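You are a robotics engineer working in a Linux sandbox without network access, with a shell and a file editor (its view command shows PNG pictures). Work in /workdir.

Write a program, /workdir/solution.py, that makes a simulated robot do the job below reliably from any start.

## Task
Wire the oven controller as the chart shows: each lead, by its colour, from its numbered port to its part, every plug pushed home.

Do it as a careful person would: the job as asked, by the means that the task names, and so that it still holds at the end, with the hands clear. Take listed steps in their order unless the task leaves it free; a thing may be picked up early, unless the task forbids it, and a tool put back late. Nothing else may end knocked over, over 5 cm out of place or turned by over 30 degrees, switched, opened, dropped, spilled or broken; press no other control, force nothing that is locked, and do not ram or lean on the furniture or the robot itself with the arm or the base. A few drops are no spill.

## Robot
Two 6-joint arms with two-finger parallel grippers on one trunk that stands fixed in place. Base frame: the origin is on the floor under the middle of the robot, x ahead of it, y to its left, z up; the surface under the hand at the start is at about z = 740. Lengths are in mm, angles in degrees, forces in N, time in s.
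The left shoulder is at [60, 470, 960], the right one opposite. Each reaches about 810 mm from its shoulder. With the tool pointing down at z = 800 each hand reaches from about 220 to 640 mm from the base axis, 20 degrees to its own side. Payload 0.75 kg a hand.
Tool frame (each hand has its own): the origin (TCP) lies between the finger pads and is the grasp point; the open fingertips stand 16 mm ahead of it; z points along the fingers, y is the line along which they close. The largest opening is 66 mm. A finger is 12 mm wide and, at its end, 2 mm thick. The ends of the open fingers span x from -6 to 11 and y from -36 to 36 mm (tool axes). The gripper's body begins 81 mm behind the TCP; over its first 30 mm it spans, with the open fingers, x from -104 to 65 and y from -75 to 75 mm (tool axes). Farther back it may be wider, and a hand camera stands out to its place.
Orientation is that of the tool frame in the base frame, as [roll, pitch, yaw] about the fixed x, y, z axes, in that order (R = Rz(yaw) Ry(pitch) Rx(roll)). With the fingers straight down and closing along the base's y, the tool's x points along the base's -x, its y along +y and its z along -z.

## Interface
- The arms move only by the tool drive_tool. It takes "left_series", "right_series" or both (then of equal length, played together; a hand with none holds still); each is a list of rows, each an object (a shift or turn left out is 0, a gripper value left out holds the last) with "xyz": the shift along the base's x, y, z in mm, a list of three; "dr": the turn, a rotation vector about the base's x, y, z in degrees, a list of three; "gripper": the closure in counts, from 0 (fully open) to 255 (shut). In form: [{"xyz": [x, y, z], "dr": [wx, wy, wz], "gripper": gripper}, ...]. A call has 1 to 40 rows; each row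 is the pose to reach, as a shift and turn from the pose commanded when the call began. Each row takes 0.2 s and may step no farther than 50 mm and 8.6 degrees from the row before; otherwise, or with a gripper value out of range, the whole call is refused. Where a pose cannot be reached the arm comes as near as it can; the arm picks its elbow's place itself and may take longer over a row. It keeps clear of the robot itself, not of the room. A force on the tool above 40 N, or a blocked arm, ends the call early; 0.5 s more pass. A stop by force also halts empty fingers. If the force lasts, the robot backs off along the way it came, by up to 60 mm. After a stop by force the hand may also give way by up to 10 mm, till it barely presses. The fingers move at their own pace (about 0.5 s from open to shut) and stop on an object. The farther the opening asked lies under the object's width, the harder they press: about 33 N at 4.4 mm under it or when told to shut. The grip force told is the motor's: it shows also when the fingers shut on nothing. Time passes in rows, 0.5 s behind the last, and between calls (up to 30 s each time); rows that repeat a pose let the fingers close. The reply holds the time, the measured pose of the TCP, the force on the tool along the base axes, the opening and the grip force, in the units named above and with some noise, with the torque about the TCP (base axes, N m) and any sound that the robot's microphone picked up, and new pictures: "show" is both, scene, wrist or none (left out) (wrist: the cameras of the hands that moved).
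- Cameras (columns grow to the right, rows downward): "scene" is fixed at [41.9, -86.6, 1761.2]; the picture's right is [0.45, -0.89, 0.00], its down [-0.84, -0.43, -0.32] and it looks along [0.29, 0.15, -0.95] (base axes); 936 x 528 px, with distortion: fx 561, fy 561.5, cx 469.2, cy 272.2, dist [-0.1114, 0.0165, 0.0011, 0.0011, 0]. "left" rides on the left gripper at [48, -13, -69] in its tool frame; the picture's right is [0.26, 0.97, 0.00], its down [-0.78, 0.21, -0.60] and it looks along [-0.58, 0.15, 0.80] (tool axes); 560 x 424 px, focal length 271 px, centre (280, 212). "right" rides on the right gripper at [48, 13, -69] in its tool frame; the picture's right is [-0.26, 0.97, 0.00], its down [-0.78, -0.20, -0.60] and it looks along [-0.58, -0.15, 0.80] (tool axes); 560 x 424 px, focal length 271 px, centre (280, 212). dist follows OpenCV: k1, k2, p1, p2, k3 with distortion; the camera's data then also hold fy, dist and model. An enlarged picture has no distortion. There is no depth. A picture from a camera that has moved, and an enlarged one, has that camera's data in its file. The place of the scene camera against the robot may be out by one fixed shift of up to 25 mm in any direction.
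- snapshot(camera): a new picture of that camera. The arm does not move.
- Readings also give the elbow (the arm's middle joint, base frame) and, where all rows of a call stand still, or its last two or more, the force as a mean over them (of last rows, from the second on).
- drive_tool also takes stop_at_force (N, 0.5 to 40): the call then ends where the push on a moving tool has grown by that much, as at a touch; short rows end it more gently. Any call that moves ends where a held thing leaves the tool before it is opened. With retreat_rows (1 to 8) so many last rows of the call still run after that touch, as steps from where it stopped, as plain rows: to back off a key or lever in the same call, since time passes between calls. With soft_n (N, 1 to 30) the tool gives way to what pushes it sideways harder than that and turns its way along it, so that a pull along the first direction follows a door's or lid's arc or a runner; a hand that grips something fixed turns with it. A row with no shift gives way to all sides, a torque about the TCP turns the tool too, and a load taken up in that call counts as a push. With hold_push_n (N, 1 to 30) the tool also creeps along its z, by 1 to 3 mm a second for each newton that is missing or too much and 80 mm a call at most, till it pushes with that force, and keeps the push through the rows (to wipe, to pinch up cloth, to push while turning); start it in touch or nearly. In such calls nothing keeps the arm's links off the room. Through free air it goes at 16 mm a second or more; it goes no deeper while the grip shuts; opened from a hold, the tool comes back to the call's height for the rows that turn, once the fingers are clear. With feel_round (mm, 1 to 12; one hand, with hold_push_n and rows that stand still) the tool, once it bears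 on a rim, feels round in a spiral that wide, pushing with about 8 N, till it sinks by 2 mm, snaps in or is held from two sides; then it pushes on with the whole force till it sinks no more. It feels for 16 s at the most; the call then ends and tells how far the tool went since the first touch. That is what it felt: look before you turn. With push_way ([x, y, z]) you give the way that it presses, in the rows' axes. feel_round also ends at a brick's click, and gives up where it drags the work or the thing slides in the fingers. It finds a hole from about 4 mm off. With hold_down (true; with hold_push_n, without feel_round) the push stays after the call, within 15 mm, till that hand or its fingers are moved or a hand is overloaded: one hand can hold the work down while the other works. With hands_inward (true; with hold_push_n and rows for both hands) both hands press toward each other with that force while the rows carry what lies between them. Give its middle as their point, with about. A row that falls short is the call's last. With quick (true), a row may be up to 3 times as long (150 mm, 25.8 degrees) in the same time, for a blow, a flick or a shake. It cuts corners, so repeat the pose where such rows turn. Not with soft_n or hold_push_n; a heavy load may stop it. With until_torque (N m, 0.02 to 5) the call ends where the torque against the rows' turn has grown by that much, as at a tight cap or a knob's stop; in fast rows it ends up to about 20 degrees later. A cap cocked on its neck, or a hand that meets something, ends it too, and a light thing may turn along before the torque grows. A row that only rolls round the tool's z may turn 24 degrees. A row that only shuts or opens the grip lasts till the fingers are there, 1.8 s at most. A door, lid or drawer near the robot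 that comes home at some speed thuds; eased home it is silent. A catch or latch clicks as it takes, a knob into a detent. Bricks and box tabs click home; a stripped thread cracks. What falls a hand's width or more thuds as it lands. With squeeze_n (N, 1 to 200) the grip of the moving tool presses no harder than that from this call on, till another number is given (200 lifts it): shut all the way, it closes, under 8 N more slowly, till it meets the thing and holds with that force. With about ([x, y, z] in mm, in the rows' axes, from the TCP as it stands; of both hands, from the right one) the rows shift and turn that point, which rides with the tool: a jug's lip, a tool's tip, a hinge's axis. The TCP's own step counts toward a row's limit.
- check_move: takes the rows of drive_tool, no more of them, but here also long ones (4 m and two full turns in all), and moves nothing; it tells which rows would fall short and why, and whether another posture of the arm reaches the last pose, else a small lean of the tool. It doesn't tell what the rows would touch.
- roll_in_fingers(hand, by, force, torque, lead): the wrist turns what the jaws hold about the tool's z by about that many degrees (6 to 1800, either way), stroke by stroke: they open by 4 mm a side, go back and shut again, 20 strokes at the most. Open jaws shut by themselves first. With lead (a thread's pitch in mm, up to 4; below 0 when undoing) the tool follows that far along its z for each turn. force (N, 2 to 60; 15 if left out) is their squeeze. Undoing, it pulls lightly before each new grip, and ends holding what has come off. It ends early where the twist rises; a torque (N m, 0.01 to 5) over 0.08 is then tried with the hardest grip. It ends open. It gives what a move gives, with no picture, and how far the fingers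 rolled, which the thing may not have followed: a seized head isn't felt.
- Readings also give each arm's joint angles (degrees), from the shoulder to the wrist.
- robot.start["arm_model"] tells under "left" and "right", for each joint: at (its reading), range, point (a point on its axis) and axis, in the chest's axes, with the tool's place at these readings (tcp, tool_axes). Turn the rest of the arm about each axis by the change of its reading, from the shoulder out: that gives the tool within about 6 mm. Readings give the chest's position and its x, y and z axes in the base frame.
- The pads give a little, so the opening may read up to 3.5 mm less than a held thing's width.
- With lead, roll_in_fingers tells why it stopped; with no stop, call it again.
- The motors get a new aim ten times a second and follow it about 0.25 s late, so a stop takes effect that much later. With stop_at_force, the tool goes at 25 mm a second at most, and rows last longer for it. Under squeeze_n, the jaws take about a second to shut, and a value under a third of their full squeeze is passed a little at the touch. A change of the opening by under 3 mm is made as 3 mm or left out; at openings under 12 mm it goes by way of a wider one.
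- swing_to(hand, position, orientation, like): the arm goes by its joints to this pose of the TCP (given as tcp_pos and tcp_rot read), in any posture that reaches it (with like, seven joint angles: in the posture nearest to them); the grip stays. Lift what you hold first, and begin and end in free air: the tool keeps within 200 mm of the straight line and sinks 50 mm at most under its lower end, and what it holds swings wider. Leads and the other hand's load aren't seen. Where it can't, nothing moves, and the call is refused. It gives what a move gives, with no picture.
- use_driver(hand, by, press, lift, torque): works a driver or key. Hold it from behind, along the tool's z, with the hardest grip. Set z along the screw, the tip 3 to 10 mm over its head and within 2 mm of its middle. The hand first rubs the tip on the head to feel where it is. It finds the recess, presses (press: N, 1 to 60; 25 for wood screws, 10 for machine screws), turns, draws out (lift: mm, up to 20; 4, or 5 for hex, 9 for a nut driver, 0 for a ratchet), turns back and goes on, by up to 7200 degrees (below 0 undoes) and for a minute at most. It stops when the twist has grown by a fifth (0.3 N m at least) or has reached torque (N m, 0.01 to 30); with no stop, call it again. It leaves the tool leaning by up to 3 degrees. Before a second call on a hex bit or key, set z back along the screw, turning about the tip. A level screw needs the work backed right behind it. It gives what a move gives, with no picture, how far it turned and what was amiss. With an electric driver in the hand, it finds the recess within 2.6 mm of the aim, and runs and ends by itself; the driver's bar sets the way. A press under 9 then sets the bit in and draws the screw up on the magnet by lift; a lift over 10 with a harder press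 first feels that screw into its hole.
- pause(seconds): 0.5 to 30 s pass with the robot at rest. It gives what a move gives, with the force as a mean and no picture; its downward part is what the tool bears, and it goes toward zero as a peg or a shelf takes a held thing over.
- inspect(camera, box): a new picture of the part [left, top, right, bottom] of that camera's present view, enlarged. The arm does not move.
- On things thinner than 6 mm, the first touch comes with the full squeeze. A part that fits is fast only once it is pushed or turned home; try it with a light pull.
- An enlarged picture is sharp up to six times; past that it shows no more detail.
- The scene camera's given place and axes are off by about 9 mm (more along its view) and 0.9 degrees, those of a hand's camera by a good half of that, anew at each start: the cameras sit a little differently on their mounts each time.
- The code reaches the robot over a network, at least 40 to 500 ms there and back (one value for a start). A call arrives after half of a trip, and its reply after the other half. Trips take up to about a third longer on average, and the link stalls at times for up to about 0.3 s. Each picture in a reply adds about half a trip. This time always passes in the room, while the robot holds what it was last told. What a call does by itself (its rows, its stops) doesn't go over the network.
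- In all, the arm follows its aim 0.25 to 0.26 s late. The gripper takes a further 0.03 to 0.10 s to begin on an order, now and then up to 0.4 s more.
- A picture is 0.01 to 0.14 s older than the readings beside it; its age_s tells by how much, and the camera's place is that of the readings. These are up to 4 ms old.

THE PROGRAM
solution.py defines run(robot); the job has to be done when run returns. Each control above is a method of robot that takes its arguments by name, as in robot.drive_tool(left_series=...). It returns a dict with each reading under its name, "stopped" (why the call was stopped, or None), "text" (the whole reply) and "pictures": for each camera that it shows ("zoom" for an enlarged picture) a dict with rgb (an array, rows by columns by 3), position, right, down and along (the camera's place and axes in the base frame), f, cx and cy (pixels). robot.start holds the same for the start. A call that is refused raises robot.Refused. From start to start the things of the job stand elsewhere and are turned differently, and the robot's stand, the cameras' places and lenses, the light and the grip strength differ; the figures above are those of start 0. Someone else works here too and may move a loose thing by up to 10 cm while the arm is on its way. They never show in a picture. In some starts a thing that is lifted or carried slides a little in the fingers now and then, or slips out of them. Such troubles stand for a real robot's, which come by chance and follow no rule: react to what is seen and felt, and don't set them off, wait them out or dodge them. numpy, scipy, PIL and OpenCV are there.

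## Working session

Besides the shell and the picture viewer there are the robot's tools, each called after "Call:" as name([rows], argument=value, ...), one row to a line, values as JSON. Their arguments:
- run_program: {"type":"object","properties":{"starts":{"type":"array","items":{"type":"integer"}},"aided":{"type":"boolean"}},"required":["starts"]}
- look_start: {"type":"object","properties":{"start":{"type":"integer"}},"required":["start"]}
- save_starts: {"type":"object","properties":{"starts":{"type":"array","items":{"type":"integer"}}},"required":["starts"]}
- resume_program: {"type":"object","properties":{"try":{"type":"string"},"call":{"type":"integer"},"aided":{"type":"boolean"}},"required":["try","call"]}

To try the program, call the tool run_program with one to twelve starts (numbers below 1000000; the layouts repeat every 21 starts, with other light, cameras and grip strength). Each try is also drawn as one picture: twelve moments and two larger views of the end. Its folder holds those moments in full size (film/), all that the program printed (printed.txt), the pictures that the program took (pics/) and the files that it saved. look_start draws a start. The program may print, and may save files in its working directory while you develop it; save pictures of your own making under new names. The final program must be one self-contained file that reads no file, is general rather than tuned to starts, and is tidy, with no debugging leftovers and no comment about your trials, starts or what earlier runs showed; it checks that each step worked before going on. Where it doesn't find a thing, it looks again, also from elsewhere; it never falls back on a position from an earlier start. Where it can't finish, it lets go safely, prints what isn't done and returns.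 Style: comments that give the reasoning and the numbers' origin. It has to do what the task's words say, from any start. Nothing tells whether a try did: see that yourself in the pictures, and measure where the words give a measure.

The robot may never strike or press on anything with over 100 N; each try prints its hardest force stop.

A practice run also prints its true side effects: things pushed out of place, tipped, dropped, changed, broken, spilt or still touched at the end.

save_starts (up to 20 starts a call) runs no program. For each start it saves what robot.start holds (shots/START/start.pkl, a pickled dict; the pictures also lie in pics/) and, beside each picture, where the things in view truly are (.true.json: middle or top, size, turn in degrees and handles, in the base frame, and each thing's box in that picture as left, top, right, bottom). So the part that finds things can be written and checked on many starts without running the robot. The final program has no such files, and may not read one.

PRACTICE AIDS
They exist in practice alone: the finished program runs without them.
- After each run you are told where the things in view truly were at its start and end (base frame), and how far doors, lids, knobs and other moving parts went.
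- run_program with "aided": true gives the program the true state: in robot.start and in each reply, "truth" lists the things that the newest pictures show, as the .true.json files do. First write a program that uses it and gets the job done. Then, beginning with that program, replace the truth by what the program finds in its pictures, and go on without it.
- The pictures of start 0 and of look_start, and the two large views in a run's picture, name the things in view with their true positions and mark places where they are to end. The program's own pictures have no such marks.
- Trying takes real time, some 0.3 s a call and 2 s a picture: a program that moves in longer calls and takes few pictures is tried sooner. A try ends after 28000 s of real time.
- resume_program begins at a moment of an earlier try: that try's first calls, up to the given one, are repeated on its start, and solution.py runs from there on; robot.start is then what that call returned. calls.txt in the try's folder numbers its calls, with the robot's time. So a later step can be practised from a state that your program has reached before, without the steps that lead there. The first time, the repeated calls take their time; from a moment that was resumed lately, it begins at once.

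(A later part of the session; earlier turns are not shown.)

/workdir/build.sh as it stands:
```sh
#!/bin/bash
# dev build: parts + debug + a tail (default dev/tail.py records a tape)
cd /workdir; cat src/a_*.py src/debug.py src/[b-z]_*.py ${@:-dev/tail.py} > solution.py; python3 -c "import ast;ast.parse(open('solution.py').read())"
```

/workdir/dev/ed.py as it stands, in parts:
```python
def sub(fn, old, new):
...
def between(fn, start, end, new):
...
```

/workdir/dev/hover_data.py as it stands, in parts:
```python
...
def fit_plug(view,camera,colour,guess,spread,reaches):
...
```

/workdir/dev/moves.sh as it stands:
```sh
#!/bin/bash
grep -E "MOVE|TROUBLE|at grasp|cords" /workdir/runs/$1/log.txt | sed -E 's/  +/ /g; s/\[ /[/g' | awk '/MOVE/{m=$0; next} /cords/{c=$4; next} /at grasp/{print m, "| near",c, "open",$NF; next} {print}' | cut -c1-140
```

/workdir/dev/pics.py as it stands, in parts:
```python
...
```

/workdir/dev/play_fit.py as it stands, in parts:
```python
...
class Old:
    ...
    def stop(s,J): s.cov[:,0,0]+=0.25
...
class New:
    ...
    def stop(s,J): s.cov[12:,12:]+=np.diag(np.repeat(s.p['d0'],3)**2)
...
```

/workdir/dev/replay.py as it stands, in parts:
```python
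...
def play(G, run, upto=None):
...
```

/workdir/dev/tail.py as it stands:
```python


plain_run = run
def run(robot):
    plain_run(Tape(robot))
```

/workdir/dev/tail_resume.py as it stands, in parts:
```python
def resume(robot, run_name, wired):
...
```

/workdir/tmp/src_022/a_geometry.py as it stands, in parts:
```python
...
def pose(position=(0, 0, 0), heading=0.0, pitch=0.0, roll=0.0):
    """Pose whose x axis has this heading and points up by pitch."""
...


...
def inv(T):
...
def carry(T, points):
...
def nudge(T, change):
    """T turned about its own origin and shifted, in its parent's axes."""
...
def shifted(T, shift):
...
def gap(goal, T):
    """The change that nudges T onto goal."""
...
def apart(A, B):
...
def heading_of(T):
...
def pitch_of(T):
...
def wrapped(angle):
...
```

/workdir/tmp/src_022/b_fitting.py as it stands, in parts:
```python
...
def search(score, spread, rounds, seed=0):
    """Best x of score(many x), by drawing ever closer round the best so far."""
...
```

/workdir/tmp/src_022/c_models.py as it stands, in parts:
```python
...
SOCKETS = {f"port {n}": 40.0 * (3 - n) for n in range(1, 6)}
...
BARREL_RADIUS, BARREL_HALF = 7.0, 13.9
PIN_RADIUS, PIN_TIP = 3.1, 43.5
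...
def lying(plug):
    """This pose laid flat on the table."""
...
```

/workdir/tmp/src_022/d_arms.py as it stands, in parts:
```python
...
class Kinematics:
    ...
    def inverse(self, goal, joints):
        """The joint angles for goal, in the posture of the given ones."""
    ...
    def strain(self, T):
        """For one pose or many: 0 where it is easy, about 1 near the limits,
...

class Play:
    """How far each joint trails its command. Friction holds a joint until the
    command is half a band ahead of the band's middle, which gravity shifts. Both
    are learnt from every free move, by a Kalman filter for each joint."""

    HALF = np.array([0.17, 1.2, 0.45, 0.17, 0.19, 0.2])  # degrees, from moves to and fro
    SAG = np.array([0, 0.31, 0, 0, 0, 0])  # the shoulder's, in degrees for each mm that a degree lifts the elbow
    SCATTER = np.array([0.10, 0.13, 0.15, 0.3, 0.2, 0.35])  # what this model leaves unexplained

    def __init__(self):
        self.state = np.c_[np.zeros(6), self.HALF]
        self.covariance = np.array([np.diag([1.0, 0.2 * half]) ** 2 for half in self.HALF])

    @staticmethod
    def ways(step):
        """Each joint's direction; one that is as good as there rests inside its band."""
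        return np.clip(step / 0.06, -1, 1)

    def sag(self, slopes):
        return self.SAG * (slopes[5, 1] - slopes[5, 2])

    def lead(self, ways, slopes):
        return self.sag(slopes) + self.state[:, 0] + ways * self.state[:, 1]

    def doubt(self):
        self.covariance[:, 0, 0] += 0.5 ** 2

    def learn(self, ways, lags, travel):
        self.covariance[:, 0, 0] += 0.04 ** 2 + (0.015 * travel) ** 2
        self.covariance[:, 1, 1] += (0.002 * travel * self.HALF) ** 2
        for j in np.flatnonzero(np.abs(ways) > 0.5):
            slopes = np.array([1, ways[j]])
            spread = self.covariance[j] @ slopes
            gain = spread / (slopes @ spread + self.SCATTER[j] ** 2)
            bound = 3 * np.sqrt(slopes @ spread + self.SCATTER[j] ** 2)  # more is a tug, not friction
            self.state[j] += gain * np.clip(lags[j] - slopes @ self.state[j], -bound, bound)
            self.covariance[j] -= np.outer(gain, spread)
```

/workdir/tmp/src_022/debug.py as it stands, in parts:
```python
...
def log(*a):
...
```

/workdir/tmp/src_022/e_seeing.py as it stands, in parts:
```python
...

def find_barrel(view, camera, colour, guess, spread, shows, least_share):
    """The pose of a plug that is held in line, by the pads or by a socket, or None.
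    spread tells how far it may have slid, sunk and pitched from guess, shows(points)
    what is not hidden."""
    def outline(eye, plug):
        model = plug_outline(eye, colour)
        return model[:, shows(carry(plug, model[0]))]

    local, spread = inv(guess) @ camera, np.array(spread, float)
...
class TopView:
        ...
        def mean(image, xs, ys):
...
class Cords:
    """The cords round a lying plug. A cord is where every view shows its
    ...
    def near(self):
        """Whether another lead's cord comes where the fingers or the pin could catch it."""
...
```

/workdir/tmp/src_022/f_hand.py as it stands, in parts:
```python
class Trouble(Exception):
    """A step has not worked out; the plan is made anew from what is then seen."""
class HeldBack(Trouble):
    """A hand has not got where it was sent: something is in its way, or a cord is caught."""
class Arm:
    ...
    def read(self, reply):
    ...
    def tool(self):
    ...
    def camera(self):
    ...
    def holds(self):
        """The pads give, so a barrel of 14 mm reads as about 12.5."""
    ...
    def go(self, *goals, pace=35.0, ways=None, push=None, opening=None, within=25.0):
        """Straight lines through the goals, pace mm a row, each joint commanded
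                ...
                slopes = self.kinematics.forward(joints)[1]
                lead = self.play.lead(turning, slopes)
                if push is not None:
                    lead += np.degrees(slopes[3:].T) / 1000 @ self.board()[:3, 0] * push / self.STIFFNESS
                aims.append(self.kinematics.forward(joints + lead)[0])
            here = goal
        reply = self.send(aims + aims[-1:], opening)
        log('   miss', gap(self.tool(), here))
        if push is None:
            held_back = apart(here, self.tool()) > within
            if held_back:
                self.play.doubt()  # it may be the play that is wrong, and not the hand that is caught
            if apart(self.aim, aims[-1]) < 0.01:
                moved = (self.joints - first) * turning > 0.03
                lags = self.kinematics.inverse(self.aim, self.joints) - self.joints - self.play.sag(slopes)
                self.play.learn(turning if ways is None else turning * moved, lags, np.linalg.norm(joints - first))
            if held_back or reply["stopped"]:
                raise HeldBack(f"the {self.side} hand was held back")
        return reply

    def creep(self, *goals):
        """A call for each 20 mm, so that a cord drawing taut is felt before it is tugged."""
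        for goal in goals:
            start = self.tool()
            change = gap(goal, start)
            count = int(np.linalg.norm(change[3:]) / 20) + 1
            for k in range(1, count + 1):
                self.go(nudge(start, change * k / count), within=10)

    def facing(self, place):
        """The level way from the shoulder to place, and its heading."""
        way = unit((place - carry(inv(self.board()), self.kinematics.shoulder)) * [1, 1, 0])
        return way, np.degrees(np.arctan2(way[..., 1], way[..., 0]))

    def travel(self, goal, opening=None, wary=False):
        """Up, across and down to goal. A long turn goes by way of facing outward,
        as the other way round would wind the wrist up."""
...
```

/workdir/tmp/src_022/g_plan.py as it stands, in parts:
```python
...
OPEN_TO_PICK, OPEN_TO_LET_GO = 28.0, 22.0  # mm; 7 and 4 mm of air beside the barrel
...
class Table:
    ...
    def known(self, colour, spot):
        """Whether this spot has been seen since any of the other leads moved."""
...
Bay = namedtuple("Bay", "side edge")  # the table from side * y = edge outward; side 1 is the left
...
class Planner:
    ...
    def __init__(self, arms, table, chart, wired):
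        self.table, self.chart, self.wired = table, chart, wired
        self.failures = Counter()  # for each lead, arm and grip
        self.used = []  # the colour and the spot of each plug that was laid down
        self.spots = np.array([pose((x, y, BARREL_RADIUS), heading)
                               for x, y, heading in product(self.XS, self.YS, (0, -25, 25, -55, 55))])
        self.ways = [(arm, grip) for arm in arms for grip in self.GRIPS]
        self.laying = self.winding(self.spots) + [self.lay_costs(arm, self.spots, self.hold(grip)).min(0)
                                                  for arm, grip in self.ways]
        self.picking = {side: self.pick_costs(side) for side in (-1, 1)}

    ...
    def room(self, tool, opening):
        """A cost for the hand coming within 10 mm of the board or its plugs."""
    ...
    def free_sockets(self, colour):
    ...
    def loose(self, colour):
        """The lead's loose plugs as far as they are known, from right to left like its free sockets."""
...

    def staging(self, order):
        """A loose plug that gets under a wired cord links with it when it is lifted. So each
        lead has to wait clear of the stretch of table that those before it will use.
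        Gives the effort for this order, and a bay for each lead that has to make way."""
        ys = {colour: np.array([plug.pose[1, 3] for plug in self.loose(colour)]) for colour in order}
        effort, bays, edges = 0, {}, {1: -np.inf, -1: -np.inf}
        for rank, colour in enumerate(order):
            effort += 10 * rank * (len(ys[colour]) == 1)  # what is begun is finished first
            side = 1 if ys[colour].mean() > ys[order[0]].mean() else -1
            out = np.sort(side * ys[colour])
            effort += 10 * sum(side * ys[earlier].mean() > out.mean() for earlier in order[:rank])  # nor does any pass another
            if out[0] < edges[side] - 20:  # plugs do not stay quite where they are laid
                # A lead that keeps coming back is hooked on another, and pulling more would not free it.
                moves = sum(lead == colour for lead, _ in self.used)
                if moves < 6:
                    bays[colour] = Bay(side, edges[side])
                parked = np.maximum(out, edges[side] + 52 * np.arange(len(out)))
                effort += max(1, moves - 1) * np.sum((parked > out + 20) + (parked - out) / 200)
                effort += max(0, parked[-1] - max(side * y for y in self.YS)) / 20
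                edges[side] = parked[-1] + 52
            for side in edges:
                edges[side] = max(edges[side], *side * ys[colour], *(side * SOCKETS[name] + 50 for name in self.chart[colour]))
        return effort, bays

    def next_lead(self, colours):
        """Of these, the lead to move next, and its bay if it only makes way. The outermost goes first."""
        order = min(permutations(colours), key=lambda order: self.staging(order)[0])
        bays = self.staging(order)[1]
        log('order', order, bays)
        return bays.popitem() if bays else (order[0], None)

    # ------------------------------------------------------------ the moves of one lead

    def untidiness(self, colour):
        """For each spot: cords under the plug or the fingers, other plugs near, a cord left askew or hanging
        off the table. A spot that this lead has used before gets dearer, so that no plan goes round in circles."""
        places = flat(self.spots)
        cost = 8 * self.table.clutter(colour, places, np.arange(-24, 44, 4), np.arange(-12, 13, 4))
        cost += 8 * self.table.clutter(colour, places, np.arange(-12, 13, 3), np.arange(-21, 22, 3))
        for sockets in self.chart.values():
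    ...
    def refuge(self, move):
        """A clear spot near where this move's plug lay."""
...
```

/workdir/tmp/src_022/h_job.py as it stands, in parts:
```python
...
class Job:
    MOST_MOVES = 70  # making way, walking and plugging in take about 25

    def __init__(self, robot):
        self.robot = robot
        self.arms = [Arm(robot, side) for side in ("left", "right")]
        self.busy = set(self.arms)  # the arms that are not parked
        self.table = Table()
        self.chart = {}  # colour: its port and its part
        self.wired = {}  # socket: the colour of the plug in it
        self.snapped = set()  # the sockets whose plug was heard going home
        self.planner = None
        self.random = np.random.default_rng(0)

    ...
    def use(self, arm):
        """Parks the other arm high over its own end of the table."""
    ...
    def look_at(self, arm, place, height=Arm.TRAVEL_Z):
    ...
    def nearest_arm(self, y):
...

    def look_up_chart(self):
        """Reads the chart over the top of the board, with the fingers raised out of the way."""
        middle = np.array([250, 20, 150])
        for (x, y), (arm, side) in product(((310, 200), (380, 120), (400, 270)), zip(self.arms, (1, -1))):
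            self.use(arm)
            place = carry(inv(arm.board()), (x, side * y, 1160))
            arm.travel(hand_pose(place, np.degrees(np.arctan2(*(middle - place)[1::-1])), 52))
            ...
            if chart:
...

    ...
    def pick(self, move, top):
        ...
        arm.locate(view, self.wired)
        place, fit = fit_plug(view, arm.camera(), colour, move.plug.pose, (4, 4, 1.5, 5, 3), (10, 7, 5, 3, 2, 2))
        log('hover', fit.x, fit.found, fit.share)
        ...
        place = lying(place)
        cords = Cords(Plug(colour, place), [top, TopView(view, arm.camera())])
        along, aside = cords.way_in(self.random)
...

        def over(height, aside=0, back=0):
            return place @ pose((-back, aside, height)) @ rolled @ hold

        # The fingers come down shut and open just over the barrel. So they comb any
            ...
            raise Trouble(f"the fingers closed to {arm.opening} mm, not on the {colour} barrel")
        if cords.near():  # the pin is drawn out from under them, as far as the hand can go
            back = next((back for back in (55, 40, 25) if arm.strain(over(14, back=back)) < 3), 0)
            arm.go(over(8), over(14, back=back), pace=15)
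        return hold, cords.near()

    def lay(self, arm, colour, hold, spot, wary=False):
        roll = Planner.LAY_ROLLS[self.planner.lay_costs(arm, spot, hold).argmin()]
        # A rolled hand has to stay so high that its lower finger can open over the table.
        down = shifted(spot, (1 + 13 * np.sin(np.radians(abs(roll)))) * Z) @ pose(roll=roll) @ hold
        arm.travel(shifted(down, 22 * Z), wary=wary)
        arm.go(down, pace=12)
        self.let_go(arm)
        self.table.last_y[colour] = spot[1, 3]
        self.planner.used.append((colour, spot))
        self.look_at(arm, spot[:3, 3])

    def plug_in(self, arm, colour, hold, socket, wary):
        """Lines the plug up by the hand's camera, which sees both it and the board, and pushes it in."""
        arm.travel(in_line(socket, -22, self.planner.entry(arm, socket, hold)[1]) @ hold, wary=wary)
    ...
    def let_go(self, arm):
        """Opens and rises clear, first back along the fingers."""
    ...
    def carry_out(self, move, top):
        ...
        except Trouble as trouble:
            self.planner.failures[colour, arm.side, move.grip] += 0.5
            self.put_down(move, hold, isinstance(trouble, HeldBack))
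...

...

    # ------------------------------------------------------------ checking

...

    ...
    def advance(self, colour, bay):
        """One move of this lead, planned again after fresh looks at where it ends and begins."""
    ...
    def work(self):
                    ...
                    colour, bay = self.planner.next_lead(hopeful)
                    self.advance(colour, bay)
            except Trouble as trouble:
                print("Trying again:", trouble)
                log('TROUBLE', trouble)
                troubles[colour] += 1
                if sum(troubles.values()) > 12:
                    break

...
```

View /workdir/tmp/m.png

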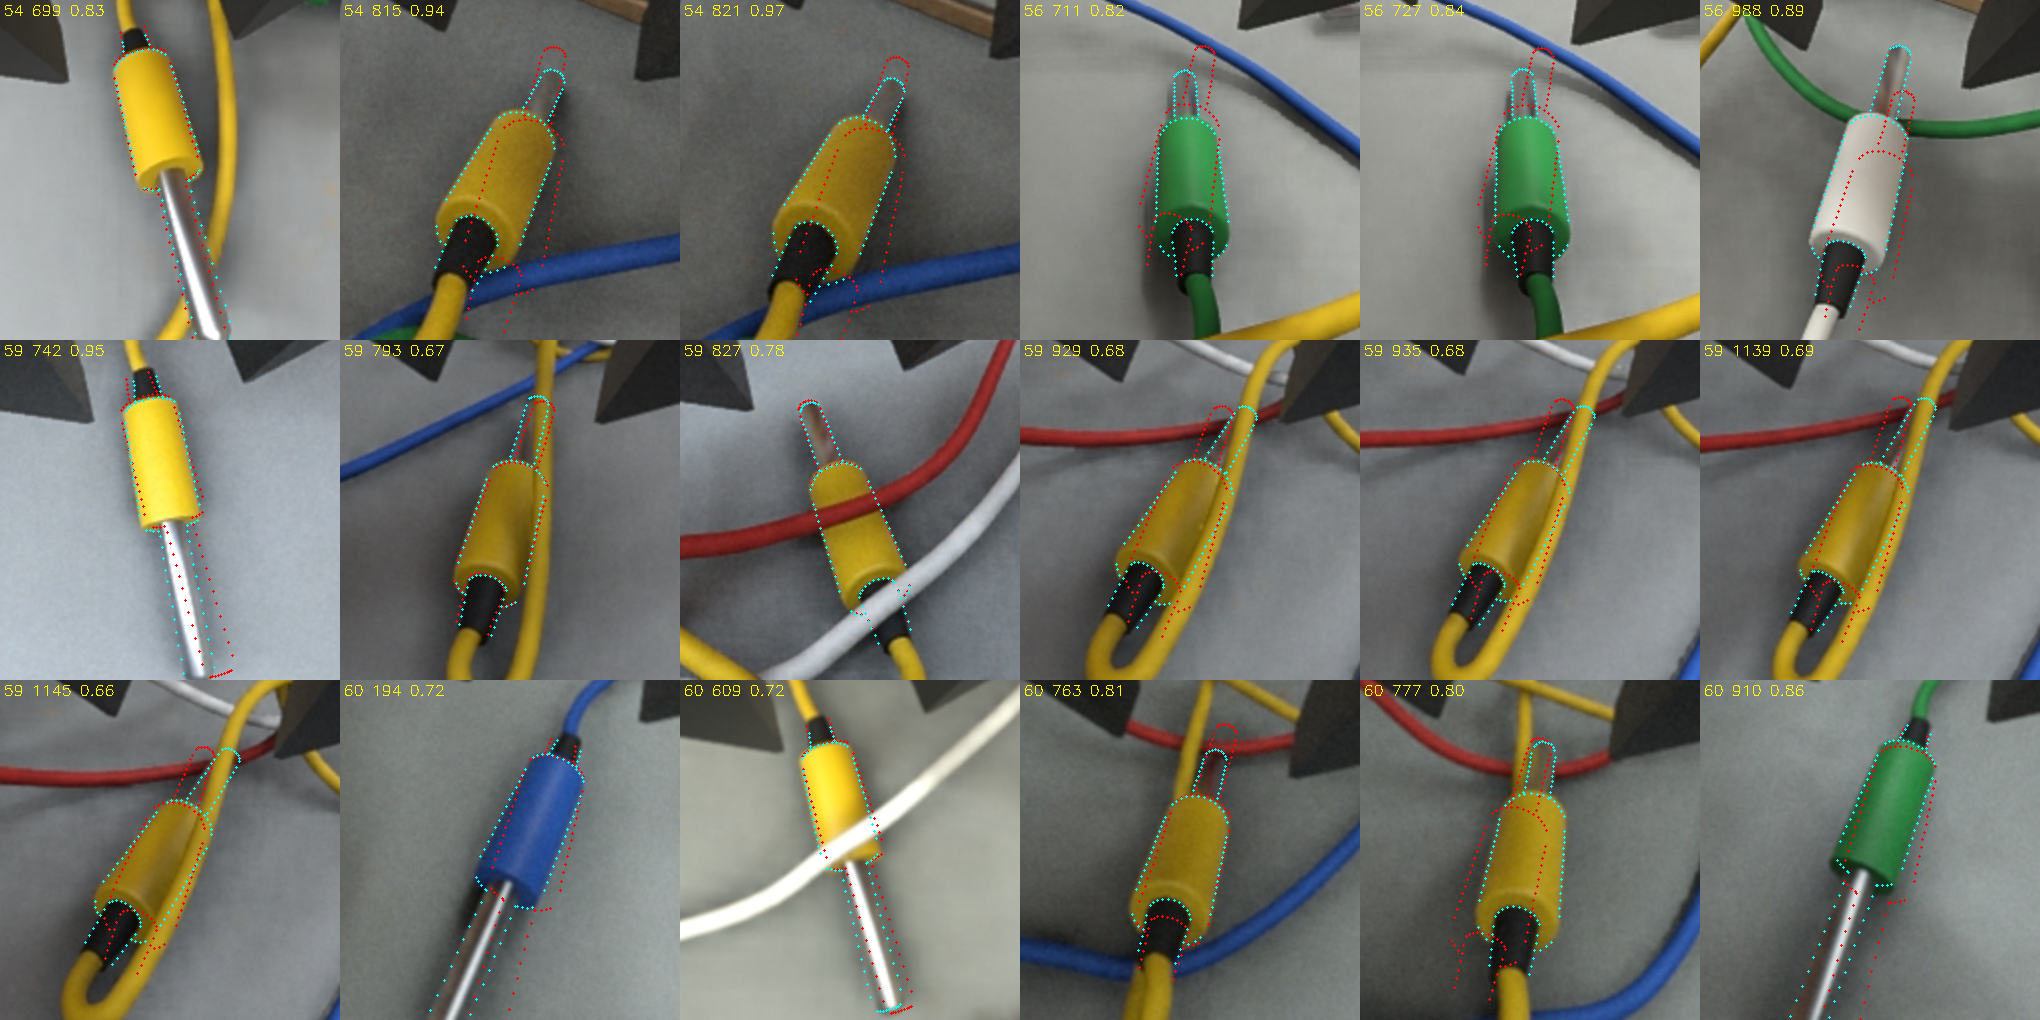

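```bash
cd /workdir && cat dev/ed.py && cat > tmp/e1.py <<'EOF'
exec(open('dev/ed.py').read())
s=open('src/d_arms.py').read()
s=s[:s.index('class Play:')]+'''class Play:
    """How far each joint trails its command. Friction holds a joint until the command
    is half a band ahead of the band's middle, which gravity shifts. And rows count from a command
    that the robot does not tell, at the start or after a stop. A Kalman filter learns the six
    middles, the six half bands and the error of that command from every free move."""

    HALF = np.array([0.17, 1.2, 0.45, 0.17, 0.19, 0.2])  # degrees, from moves to and fro
    SAG = np.array([0, 0.31, 0, 0, 0, 0])  # the shoulder's, in degrees for each mm that a degree lifts the elbow
    SCATTER = np.array([0.10, 0.13, 0.15, 0.3, 0.2, 0.35])  # what this model leaves unexplained
    MIDDLE, MEMORY = 0.3, 80.0  # degrees: how far a middle wanders, and over how long a move

    def __init__(self):
        self.state = np.r_[np.zeros(6), self.HALF, np.zeros(6)]
        self.covariance = np.diag(np.r_[np.full(6, self.MIDDLE), 0.2 * self.HALF, np.zeros(6)] ** 2)
        self.doubt()

    @staticmethod
    def ways(step):
        """Each joint's direction; one that is as good as there rests inside its band."""
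        return np.clip(step / 0.06, -1, 1)

    @staticmethod
    def shares(ways, slopes):
        """What each part of the state adds to each joint's lag."""
        return np.hstack([np.eye(6), np.eye(6) * ways, np.linalg.inv(slopes)])

    def lead(self, ways, slopes):
        return self.SAG * (slopes[5, 1] - slopes[5, 2]) + self.shares(ways, slopes) @ self.state

    def doubt(self):
        """The command may be off by about a degree and 8 mm."""
        self.covariance[12:, 12:] += np.diag(np.repeat([1.0, 8.0], 3) ** 2)

    def learn(self, ways, slopes, lags, travel):
        kept = np.r_[np.full(6, np.exp(-(travel + 1) / self.MEMORY)), np.ones(12)]
        self.state *= kept
        self.covariance = self.covariance * np.outer(kept, kept) + np.diag((1 - kept ** 2) * self.MIDDLE ** 2)
        for j in np.flatnonzero(np.abs(ways) > 0.5):
            shares = self.shares(ways, slopes)[j]
            spread = self.covariance @ shares
            variance = shares @ spread + self.SCATTER[j] ** 2
            bound = 3 * np.sqrt(variance)  # more is a tug, not friction
            self.state += spread / variance * np.clip((lags - self.lead(ways, slopes))[j], -bound, bound)
            self.covariance -= np.outer(spread, spread) / variance


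'''
open('src/d_arms.py','w').write(s)
between('f_hand','''        if push is None:
            held_back''','''    def facing(''','''        if push is None:
            held_back = apart(here, self.tool()) > within
            if apart(self.aim, aims[-1]) < 0.01 and not (held_back and self.holds()):  # a cord's pull is not to be learnt
                if held_back:
                    self.play.doubt()  # it may be the play that is wrong, and not the hand that is caught
                moved = (self.joints - first) * turning > 0.03
                lags = self.kinematics.inverse(self.aim, self.joints) - self.joints
                self.play.learn(turning if ways is None else turning * moved, slopes, lags, np.linalg.norm(joints - first))
            if held_back or reply["stopped"]:
                raise HeldBack(f"the {self.side} hand was held back")
        return reply

    def creep(self, *goals):
        """A call for each 20 mm, so that a cord drawing taut is felt before
        it is tugged. The hand then goes back the way it came."""
        trail = [self.tool()]
        try:
            for goal in goals:
                start, change = trail[-1], gap(goal, trail[-1])
                count = int(np.linalg.norm(change[3:]) / 20) + 1
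                for k in range(1, count + 1):
                    trail.append(nudge(start, change * k / count))
                    self.go(trail[-1], within=10)
        except HeldBack:
            self.go(*trail[-2::-1])
            raise

''')
EOF
python3 tmp/e1.py; sed -n '/def go/,/def facing/p' src/f_hand.py | tail -42
```

```text
def sub(fn, old, new):
    fn='/workdir/src/'+fn+'.py'
    s=open(fn).read()
    assert s.count(old)==1, (fn, old, s.count(old))
    open(fn,'w').write(s.replace(old,new))
def between(fn, start, end, new):
    fn='/workdir/src/'+fn+'.py'
    s=open(fn).read()
    assert s.count(start)==1, (fn, start, s.count(start))
    a=s.index(start); b=s.index(end,a+1) if end else len(s)
    open(fn,'w').write(s[:a]+new+s[b:])
        for goal in goals:
            change = gap(goal, here)
            count = int(max(np.linalg.norm(change[3:]) / pace, np.linalg.norm(change[:3]) / 6)) + 1
            for k in range(1, count + 1):
                before, joints = joints, self.joints_for(nudge(here, change * k / count), joints)
                turning = Play.ways((joints - before) * count) if ways is None else ways
                slopes = self.kinematics.forward(joints)[1]
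                lead = self.play.lead(turning, slopes)
                if push is not None:
                    lead += np.degrees(slopes[3:].T) / 1000 @ self.board()[:3, 0] * push / self.STIFFNESS
                aims.append(self.kinematics.forward(joints + lead)[0])
            here = goal
        reply = self.send(aims + aims[-1:], opening)
        log('   miss', gap(self.tool(), here))
        if push is None:
            held_back = apart(here, self.tool()) > within
            if apart(self.aim, aims[-1]) < 0.01 and not (held_back and self.holds()):  # a cord's pull is not to be learnt
                if held_back:
                    self.play.doubt()  # it may be the play that is wrong, and not the hand that is caught
                moved = (self.joints - first) * turning > 0.03
                lags = self.kinematics.inverse(self.aim, self.joints) - self.joints
                self.play.learn(turning if ways is None else turning * moved, slopes, lags, np.linalg.norm(joints - first))
            if held_back or reply["stopped"]:
                raise HeldBack(f"the {self.side} hand was held back")
        return reply

    def creep(self, *goals):
        """A call for each 20 mm, so that a cord drawing taut is felt before
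        it is tugged. The hand then goes back the way it came."""
        trail = [self.tool()]
        try:
            for goal in goals:
                start, change = trail[-1], gap(goal, trail[-1])
                count = int(np.linalg.norm(change[3:]) / 20) + 1
                for k in range(1, count + 1):
                    trail.append(nudge(start, change * k / count))
                    self.go(trail[-1], within=10)
        except HeldBack:
            self.go(*trail[-2::-1])
            raise

    def facing(self, place):
```

```bash
cd /workdir && python3 - <<'EOF'
import glob,re,numpy as np
np.set_printoptions(suppress=True,precision=1,linewidth=200)
out=[]
for f in sorted(glob.glob('runs/02[02]_*/log.txt')):
    L=open(f).read().split('\n'); near=False
    for k,l in enumerate(L):
        if '] cords' in l: near='True' in l
        if 'at grasp' in l and near and 10.5<float(l.split()[-1])<14:
            m=[np.array(re.search(r'miss \[(.*)\]',x).group(1).split(),float)[3:] for x in L[k+1:k+90] if 'miss' in x]
            out.append((np.linalg.norm(m[0]),f[5:-8],l.split()[0],m[0],max(np.linalg.norm(x) for x in m[1:12])))
a=np.array([o[0] for o in out]); print(len(a),np.percentile(a,[50,80,90,95,99]))
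for o in sorted(out,key=lambda o:-o[0])[:12]: print(o)
print(np.percentile([o[4] for o in out],[50,80,90,95,99]))
EOF
```

```text
216 [ 2.5  4.5  5.8  9.4 23.4]
(np.float64(55.26091837818116), '020_start44', '[598', array([-2.7, 46.4, 29.9]), np.float64(18.033915270955443))
(np.float64(27.517399949849914), '020_start44', '[582', array([ 3.9, 20.5, 17.9]), np.float64(55.26091837818116))
(np.float64(23.891002490477458), '022_start59', '[855', array([20.9, -6.6,  9.4]), np.float64(13.625226603620213))
(np.float64(20.49812674368075), '022_start61', '[702', array([ 8.9, 17. , -7.3]), np.float64(28.153241376438345))
(np.float64(17.741614920857685), '022_start59', '[833', array([14.9, -9.1,  3.2]), np.float64(14.492208251332853))
(np.float64(16.82680599519707), '022_start61', '[987', array([10.3, 13.2, -1.3]), np.float64(47.769363613094114))
(np.float64(14.97023713907031), '022_start68', '[815', array([-11.8,  -9.2,   0.7]), np.float64(5.714700342100187))
(np.float64(13.567118338099657), '022_start59', '[630', array([ -2.2,  -3.1, -13. ]), np.float64(3.0311219045099453))
(np.float64(12.979576264269955), '022_start61', '[1006', array([ 4.4, 11.5, -4.2]), np.float64(50.07895066792035))
(np.float64(11.28306252752328), '022_start61', '[740', array([11.1,  1.9,  0.1]), np.float64(3.5122926985090523))
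(np.float64(11.012438422075284), '022_start59', '[876', array([ 9.5, -3.5,  4.2]), np.float64(8.83955881252))
(np.float64(8.838308661729346), '022_start61', '[1107', array([ 0.5,  7.8, -4.2]), np.float64(70.77286768246714))
[ 2.7  4.2  6.  13.8 49.7]
```

```bash
cd /workdir && cat > tmp/e2.py <<'EOF'
exec(open('dev/ed.py').read())
sub('h_job','''    MOST_MOVES = 70  # making way, walking and plugging in take about 25
''','''    MOST_MOVES, MOST_TROUBLES = 90, 20  # making way, walking and plugging in take about 25 moves
''')
sub('h_job','''        self.planner = None
''','''        self.snags = Counter()  # how often each lead has held a hand back
        self.planner = None
''')
between('h_job','''        place, fit = fit_plug(view, arm.camera(), colour, move.plug.pose''','''        cords = Cords(''','''        place = find_lying(view, arm.camera(), move.plug)
        if place is None:
            raise Trouble(f"the {colour} plug is not under the hand")
''')
sub('h_job','''        def over(height, aside=0, back=0):
            return place @ pose((-back, aside, height)) @ rolled @ hold
''','''        def over(height, aside=0):
            return place @ pose((0, aside, height)) @ rolled @ hold
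''')
between('h_job','''        if cords.near():  # the pin''','''    def lay(''','''        if cords.near():
            self.draw_out(arm, colour, place @ rolled, hold)
        return hold, cords.near()

    def draw_out(self, arm, colour, plug, hold):
        """Slides the held plug out from under other cords, as far as there is room. Backward frees
        its pin; forward leaves a cord behind the fingers. After a snag the other way is tried first."""
        def fits(place):
            tool = place @ hold
            return arm.strain(tool) + self.planner.room(tool, OPEN_TO_PICK) < 3 and carry(place, PIN_TIP * X)[0] < -10

        for way in np.roll((-1, 1), self.snags[colour]):
            places = [shifted(plug @ pose(way * far * X), 14 * Z) for far in (55, 40, 25, 0)]
            log('draw', way, [fits(p) for p in places])
            with suppress(HeldBack):
                return arm.creep(shifted(plug, 8 * Z) @ hold, next(filter(fits, places), places[-1]) @ hold)

''')
between('h_job','''            self.planner.failures[colour, arm.side, move.grip] += 0.5''','''    # ------------------------------------------------------------ checking''','''            caught = isinstance(trouble, HeldBack)
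            self.snags[colour] += caught
            self.planner.failures[colour, arm.side, move.grip] += 0.7
            self.put_down(move, hold, caught)
            raise

    def put_down(self, move, hold, caught):
        """Gets rid of the plug after a failure. If its cord is caught, only the way back is safe."""
        arm = move.arm
        for spot in [self.planner.refuge(move), move.plug.pose @ pose((-15, 0, 4))][caught:]:
            if arm.holds() and (arm.tool() @ inv(hold))[2, 3] > 4 * BARREL_RADIUS:
                with suppress(HeldBack):
                    return self.lay(arm, move.plug.colour, hold, spot, wary=caught)
        self.let_go(arm)

''')
sub('h_job','''    def look_up_chart(self):''','''    def review(self):
        """Looks at the waiting leads again: the one just wired may have dragged them along."""
        for plug in sorted(self.table.plugs, key=lambda plug: plug.pose[1, 3]):
            if self.planner.free_sockets(plug.colour) and not self.table.known(plug.colour, plug.pose):
                self.look_at(self.nearest_arm(plug.pose[1, 3]), plug.pose[:3, 3], 200)

    def look_up_chart(self):''')
sub('h_job','''                    self.advance(colour, bay)
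''','''                    self.advance(colour, bay)
                    if not self.planner.free_sockets(colour):
                        self.review()
''')
sub('h_job','''                if sum(troubles.values()) > 12:''','''                if sum(troubles.values()) > self.MOST_TROUBLES:''')
sub('e_seeing','''def find_barrel(''','''def find_lying(view, camera, plug):
    """The pose of this plug on the table, from close by, or None. A clean match finds 80 % of
    its outline. One that cords prop up has been misplaced from afar, so other starts are tried."""
    fits = []
    for x, y, z, heading, pitch in np.random.default_rng(0).normal(size=(40, 5)) * [3, 3, 4, 6, 9]:
        start = plug.pose @ pose((x, y, abs(z)), heading, pitch) if fits else plug.pose
        fits.append(fit_plug(view, camera, plug.colour, start, (4, 4, 1.5, 5, 3), (10, 7, 5, 3, 2, 2)))
        if fits[-1][1].share > 0.8:
            break
    place, fit = max(fits, key=lambda pair: pair[1].found)
    log('hover', np.r_[(inv(plug.pose) @ place)[:3, 3], wrapped(heading_of(place) - heading_of(plug.pose)), pitch_of(place)], fit.found, fit.share)
    return lying(place) if fit.found >= 35 and fit.share > 0.5 else None


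def find_barrel(''')
sub('g_plan','''        self.spots = np.array([pose((x, y, BARREL_RADIUS), heading)''','''        self.farthest = {}  # for each lead that was moved and each side: how far out both its plugs have been
        self.spots = np.array([pose((x, y, BARREL_RADIUS), heading)''')
between('g_plan','''    def staging(self, order):''','''    # ------------------------------------------------------------ the moves of one lead''','''    def hooked(self, colour, side):
        """Whether this lead has come back from this side, or gets nowhere. Then
        it hangs on another, and pulling it away again would only tighten the tangle."""
        out = min(side * plug.pose[1, 3] for plug in self.loose(colour))
        moves = sum(lead == colour for lead, _ in self.used)
        if moves:
            self.farthest[colour, side] = max(out, self.farthest.get((colour, side), out))
        return moves >= 6 or out < self.farthest.get((colour, side), out) - 40

    def staging(self, order):
        """A loose plug that gets under a wired cord links with it when it is lifted. So each
        lead has to wait clear of the stretch of table that those before it will use.
        Gives the effort for this order, and a bay for each lead that has to make way."""
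        ys = {colour: np.array([plug.pose[1, 3] for plug in self.loose(colour)]) for colour in order}
        effort, bays, edges = 0, {}, {1: -np.inf, -1: -np.inf}
        for rank, colour in enumerate(order):
            effort += 10 * rank * (len(ys[colour]) == 1)  # what is begun is finished first
            side = 1 if ys[colour].mean() > ys[order[0]].mean() else -1
            out, hooked = np.sort(side * ys[colour]), self.hooked(colour, side)
            effort += 10 * sum(side * ys[earlier].mean() > out.mean() for earlier in order[:rank])  # nor does any pass another
            if out[0] < edges[side] - 20:  # plugs do not stay quite where they are laid
                if not hooked:
                    bays[colour] = Bay(side, edges[side])
                parked = np.maximum(out, edges[side] + 52 * np.arange(len(out)))
                effort += (4 if hooked else 1) * np.sum((parked > out + 20) + (parked - out) / 200)
                effort += max(0, parked[-1] - max(side * y for y in self.YS)) / 20
                edges[side] = parked[-1] + 52
            for side in edges:
                edges[side] = max(edges[side], *side * ys[colour], *(side * SOCKETS[name] + 50 for name in self.chart[colour]))
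        return effort, bays

    def next_lead(self, colours):
        """Of these, the lead to move next, and its bay if it only makes way. The outermost goes first."""
        order = min(permutations(colours), key=lambda order: self.staging(order)[0])
        bays = self.staging(order)[1]
        log('order', order, bays, [(c, s) for c in colours for s in (1, -1) if self.hooked(c, s)])
        return bays.popitem() if bays else (order[0], None)

''')
EOF
python3 tmp/e2.py && ./build.sh && cat dev/t20.py dev/tail_resume.py tmp/tail_r.py
```

```text
# offline planner check on the truth of the saved starts
import pickle,time,sys
exec(open('solution.py').read()); LOGFILE[0]=None
L=[]; log=lambda *a:L.append(a)
class R:
    def __init__(s,n): s.start=pickle.load(open(f'shots/{n}/start.pkl','rb'))
    def snapshot(s,camera): return s.start
D=pickle.load(open('tmp/startviews.pkl','rb'))
rng=np.random.default_rng(1)
for n in map(int,sys.argv[1:]):
    job=Job(R(n))
    try: cal=pickle.load(open(f'tmp/cal{n}.pkl','rb')); c=Calibration((0,0,0),0); c.state=cal
    except Exception: job.find_bearings(); c=job.arms[0].calibration; pickle.dump(c.state,open(f'tmp/cal{n}.pkl','wb'))
    for a in job.arms: a.calibration=c
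    t=time.time()
    job.table.plugs=[Plug(c,P) for c,P in [d for d in D if d['n']==n][0]['plugs']]
    chart = {"blue": ("port 1", "GAS"), "green": ("port 2", "FONTE"), "red": ("port 3", "FAISCA"), "yellow": ("port 4", "SONDA"), "white": ("port 5", "ALARME")}
    pl=Planner(job.arms,job.table,chart,job.wired)
    if len(job.table.plugs)<10: continue
    print(n,'board',c.state[1:3].round(),end=': ')
    last=None
    for k in range(45):
        op=[c for c in chart if pl.free_sockets(c)]
        if not op: break
        col,bay=pl.next_lead(op)
        if col!=last: print('|',end=' ')
        last=col
        try: m=pl.next_move(col,bay)
        except Trouble as e: print(e); break
        print(f"{'*' if bay else ''}{m.plug.colour[0]}{m.plug.pose[1,3]:.0f}{m.arm.side[0].upper()}{m.grip[0]}{'r' if m.grip[1] else ''}>"+(m.socket.replace('port ','') if m.socket else '(%.0f,%.0f,%.0f)'%tuple(flat(m.spot))),end=' ')
        job.table.forget(m.plug); other=pl.loose(col)
        if m.socket: job.wired[m.socket]=m.plug.colour; here=in_line(m.socket)
        else:
            py=other[0].pose[1,3] if other else [SOCKETS[s] for s in chart[col] if s in job.wired][0]
            here=m.spot@pose(heading=np.sign(m.spot[1,3]-py)*rng.uniform(5,55)*min(1,abs(m.spot[1,3]-py)/200)); pl.used.append((col,m.spot))
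            job.table.plugs.insert(0,Plug(m.plug.colour,here))
        for o in other:
            d=apart(o.pose,here)
            if d>400: o.pose[:2,3]+=(here-o.pose)[:2,3]*(d-400)/d; print('drag%.0f'%(d-400),end=' ')
    print(k,'moves',round(time.time()-t),'s')
import resource; print('rss MB',resource.getrusage(resource.RUSAGE_SELF).ru_maxrss/1024)


def resume(robot, run_name, wired):
    first = packed(read_tape(f'/workdir/runs/{run_name}/tape00.pkl')[0][2], lambda b: cv2.imdecode(b, 1))
    t = Tape(robot)
    start = dict(first); start.update({k: v for k, v in t.start.items() if k != 'pictures'}); start['pictures'] = {}
    for cam in ('scene', 'left', 'right'):
        r = t.snapshot(camera=cam); start['pictures'][cam] = r['pictures'][cam]
        start.update({k: v for k, v in r.items() if k != 'pictures'})
    t.start = start
    job = Job(t)
    try:
        job.find_bearings()
        job.wired.update(wired); job.snapped.update(wired)
        job.chart = {"blue": ("port 1", "GAS"), "green": ("port 2", "FONTE"), "red": ("port 3", "FAISCA"), "yellow": ("port 4", "SONDA"), "white": ("port 5", "ALARME")}
        job.survey()
        job.planner = Planner(job.arms, job.table, job.chart, job.wired)
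        job.work()
    except Trouble as trouble:
        print("Giving up:", trouble)
    job.finish()
def run(robot):
    resume(robot, '016_start25', {'port 1':'blue','GAS':'blue','port 3':'red','FAISCA':'red','port 5':'white','ALARME':'white'})
```

```bash
cd /workdir && python3 dev/t20.py 0 3 7 12 2>&1 | cut -c1-900; sed -n 975,980p runs/022_start61/calls.txt; cat > tmp/tail_r.py <<'EOF'
def run(robot):
    resume(robot, '022_start61', {'port 1':'blue','GAS':'blue','port 4':'yellow','SONDA':'yellow','port 5':'white','ALARME':'white'})
EOF
./build.sh dev/tail_resume.py tmp/tail_r.py; sed -n 688,693p runs/022_start61/calls.txt | cut -c1-150
```

```text
0 board [493.  15.]: | *g-335R0>(-112,-516,0) *g-290R0>(-112,-444,0) | *r256L0>(-112,372,-25) *r204L20>(-192,348,0) | *w147L0>(-112,300,0) *w94L8>(-112,252,25) | *y-222R8>(-112,-324,0) *y-174R8>(-112,-252,0) | b-98R25>GAS b-64L30>1 | y-252R15>(-112,12,0) y-324R30>4 y12L25>SONDA | w252L0>(-232,-12,0) w300L0>(-152,84,25) w-12R0>(-112,-252,0) w84R30>5 w-252R20>ALARME | g-444R0>(-212,-204,0) g-516R0>(-112,-252,0) g-204R8>(-192,60,0) g-252R30>(-112,12,25) g60L25>FONTE g12L30>2 | r348L0>(-112,132,0) r372L0>(-112,228,0) r132L15>(-212,-60,-25) r228L30>3 r-60R20>FAISCA 29 moves 5 s
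3 board [495.  21.]: | *g-377R8>(-112,-492,25) *g-326R15>(-112,-444,0) | *w182L8>(-112,276,-25) *w146L30>(-112,228,0) | *y-209R8>(-112,-276,25) *y-276R0>(-112,-372,0) *y-161R15>(-112,-252,0) | b-75R25>GAS b-22L25>1 | y-252R8>(-132,-36,-25) y-372R8>(-112,-108,0) y-36L30>SONDA y-108R30>4 | w228L8>(-212,-36,0) w276L8>(-112,12,0) w-36R8>(-112,-300,0) w12R30>5 w-300R20>ALARME | r320L0>(-192,204,0) r371L0>(-132,252,0) r204L8>(-212,-60,0) r252L30>3 r-60R20>FAISCA | g-444R0>(-212,-252,0) g-492R0>(-192,-324,0) g-252R0>(-232,-12,0) g-324R0>(-212,-60,0) g-12L0>(-132,228,0) g-60L20>2 g228L25>FONTE 30 moves 5 s
7 board [486.  18.]: | *g-356R8>(-112,-588,25) *g-305R8>(-192,-564,0) | *y-230R15>(-112,-468,25) *y-468R0>(-112,-516,-25) *y-183R8>(-112,-444,-25) | *w147L0>(-152,204,-25) *w101L8>(-112,132,25) | b5R20>GAS b44L25>1 | w132L30>(-112,-108,0) w204L30>(-112,-12,0) w-108R0>(-112,-300,0) w-12R30>5 w-300R20>ALARME | r252L20>(-192,-36,0) r296L30>3 r-36R20>FAISCA | y-444R0>(-212,-180,0) y-516R0>(-112,-228,0) y-180R8>(-172,84,0) y-228R30>4 y84L25>SONDA | g-564R0>(-212,-300,0) g-588R0>(-172,-372,0) g-300R0>(-212,-36,25) g-372R0r>(-132,-84,0) g-36L15r>(-132,228,0) g-84L30>2 g228L25>FONTE 29 moves 5 s
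12 board [499.  15.]: | *g-359R0>(-112,-612,0) *g-314R8>(-112,-564,-25) | *y-256R0>(-112,-492,0) *y-202R8>(-112,-444,-25) | *w123L8>(-112,228,0) *w72L15>(-112,132,0) | b-67L25>1 b-120R20>GAS | w132L20>(-112,-108,0) w228L30>(-112,-36,0) w-108R15r>(-112,-300,0) w-36R30>5 w-300R20>ALARME | r300L0>(-192,180,0) r352L0>(-172,252,0) r180L8>(-212,-60,0) r252L30>3 r-60R20>FAISCA | y-444R0>(-212,-252,0) y-492R0>(-192,-300,0) y-252R8>(-212,12,0) y-300R25>4 y12L20>SONDA | g-564R0>(-212,-300,0) g-612R0>(-192,-372,-25) g-300R0>(-232,-36,25) g-372R0>(-212,-108,0) g-36L15r>(-112,132,0) g-108L20>2 g132L25>FONTE 30 moves 6 s
rss MB 232.8125
975 1457.6 s drive_tool
976 1460.4 s drive_tool
977 1460.8 s snapshot
978 1463.7 s drive_tool
979 1464.0 s snapshot
980 1466.1 s drive_tool
688 1048.3 s drive_tool
689 1048.7 s snapshot
690 1052.6 s drive_tool
691 1055.5 s drive_tool
692 1055.8 s snapshot
693 1058.3 s drive_tool
```

Call:
resume_program(try="022_start61", call=691, aided=true)

```text
start 61: the program ran to its end; ended at 1766 s after 483 calls; force stops 2, the hardest at 55 N; side effects: none; picture: runs/023_start61/film.png
truly, at the start (base frame, mm): red lead middle [259.0, 356.0, 741.0]; red plug middle [387.0, 380.0, 747.0], turned -91.0 degrees; red plug middle [386.0, 330.0, 747.0], turned -91.0 degrees; white lead middle [333.0, 173.0, 744.0]; white plug middle [460.0, 210.0, 747.0], turned -86.0 degrees; white plug middle [465.0, 158.0, 747.0], turned -85.0 degrees; blue lead middle [372.0, 76.0, 743.0]; blue plug middle [501.0, 96.0, 747.0], turned -94.0 degrees; blue plug middle [499.0, 44.0, 747.0], turned -92.0 degrees; yellow lead middle [301.0, -115.0, 744.0]; yellow plug middle [396.0, -24.0, 747.0], turned -55.0 degrees; yellow plug middle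 [426.0, -66.0, 747.0], turned -55.0 degrees; green lead middle [305.0, -199.0, 744.0]; green plug middle [435.0, -206.0, 747.0], turned -105.0 degrees; green plug middle [423.0, -257.0, 747.0], turned -104.0 degrees
truly, at the end (base frame, mm): red lead middle [432.0, -27.0, 757.0]; red plug middle [541.0, -180.0, 780.0], turned -90.0 degrees; white lead middle [493.0, -70.0, 777.0]; white plug middle [541.0, -275.0, 780.0], turned -91.0 degrees; blue lead middle [427.0, 63.0, 754.0]; blue plug middle [541.0, -75.0, 780.0], turned -90.0 degrees; yellow lead middle [435.0, 167.0, 757.0]; yellow plug middle [541.0, 305.0, 780.0], turned -90.0 degrees; green lead middle [500.0, 235.0, 780.0]; green plug middle [541.0, 430.0, 780.0], turned 91.0 degrees
Trying again: the green plug has shifted too far in the fingers
All ten plugs are home.
```

```bash
cd /workdir; dev/moves.sh 023_start61; grep -E "draw|stopped|order" runs/023_start61/log.txt | cut -c1-260 | uniq -f2; python3 dev/pics.py runs/023_start61 3 1.0 $(grep -E "MOVE" runs/023_start61/log.txt | sed -E 's/^\[([0-9]+).*/\1/' | uniq | awk 'NR%2==0' | head -11) 470
```

```text
[49 1123s] MOVE green [-117.32 -91.01 118.05] left (15, -180) [-112. 132. 0.] 8.89 None | near True open 12.7
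[93 1189s] MOVE green [-170.56 -75.49 77.16] left (20, 0) port 2 6.79 None | near True open 12.7
[127 1240s] TROUBLE the green plug has shifted too far in the fingers
[129 1242s] MOVE green [-209.03 -79.82 40.43] left (25, 0) port 2 5.94 None | near True open 12.7
[196 1330s] MOVE green [-144.29 53.27 166.54] left (0, -180) [-112. 252. 25.] 5.49 None | near True open 12.7
[236 1390s] MOVE green [-171.03 191.4 88.94] left (25, 0) FONTE 3.16 None | near False open 12.7
[275 1449s] MOVE red [-112.23 347.59 3.44] left (0, 0) [-232. 108. 0.] 17.2 None | near False open 12.4
[290 1474s] MOVE red [-124.17 374.57 36.96] left (0, 0) [-152. 204. 25.] 13.73 None | near False open 12.4
[307 1502s] MOVE red [-237.72 110.63 -39.13] left (0, 0) [-232. -84. 25.] 10.21 None | near False open 12.4
[324 1532s] MOVE red [-175.35 165.74 37.55] left (30, 0) port 3 6.35 None | near False open 12.7
[390 1629s] MOVE red [-237.97 -84.21 -81.54] right (15, 180) [-112. -276. 0.] 5.51 None | near True open 12.4
[434 1690s] MOVE red [-107.91 -271.39 -60.12] right (25, 0) FAISCA 2.59 None | near False open 12.4
[47 1119s] order ('green', 'red') {} []
[56 1133s] draw -1 [np.True_, np.True_, np.True_, np.True_]
[60 1138s] send left 2 [ -73.55 -115.64   27.76] q [ 48.  62.  46.   0.  61. -13.] lag [ 2.75 -2.06  1.46  1.45 -2.51 -0.41] F [-2.9  7.   0.4] 12.7 stopped in row 2 (left hand): the force on the tool passed its limit at 40 N (the readings are from after the s
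[61 1140s] draw 1 [np.True_, np.True_, np.True_, np.True_]
[89 1184s] order ('green', 'red') {} []
[101 1204s] draw -1 [np.False_, np.False_, np.False_, np.True_]
[127 1240s] order ('green', 'red') {} []
[136 1255s] draw -1 [np.True_, np.True_, np.True_, np.True_]
[190 1322s] order ('green', 'red') {} []
[203 1340s] draw -1 [np.True_, np.True_, np.True_, np.True_]
[234 1388s] order ('green', 'red') {} [('green', -1)]
[271 1442s] order ('red',) {} []
[320 1526s] order ('red',) {} [('red', 1)]
[359 1581s] send left 2 [-19.4    0.67  52.33] q [ 44.  44.  81. -39.  34.  68.] lag [-4.5  -1.98 -0.14 -3.27 -2.88  0.97] F [-3.6  0.6  6. ] 12.7 stopped in row 2 (left hand): the force on the tool passed its limit at 55 N (the readings are from after the sto
[387 1621s] order ('red',) {} [('red', 1)]
[398 1640s] draw -1 [np.True_, np.True_, np.True_, np.True_]
[432 1688s] order ('red',) {} [('red', 1)]
```

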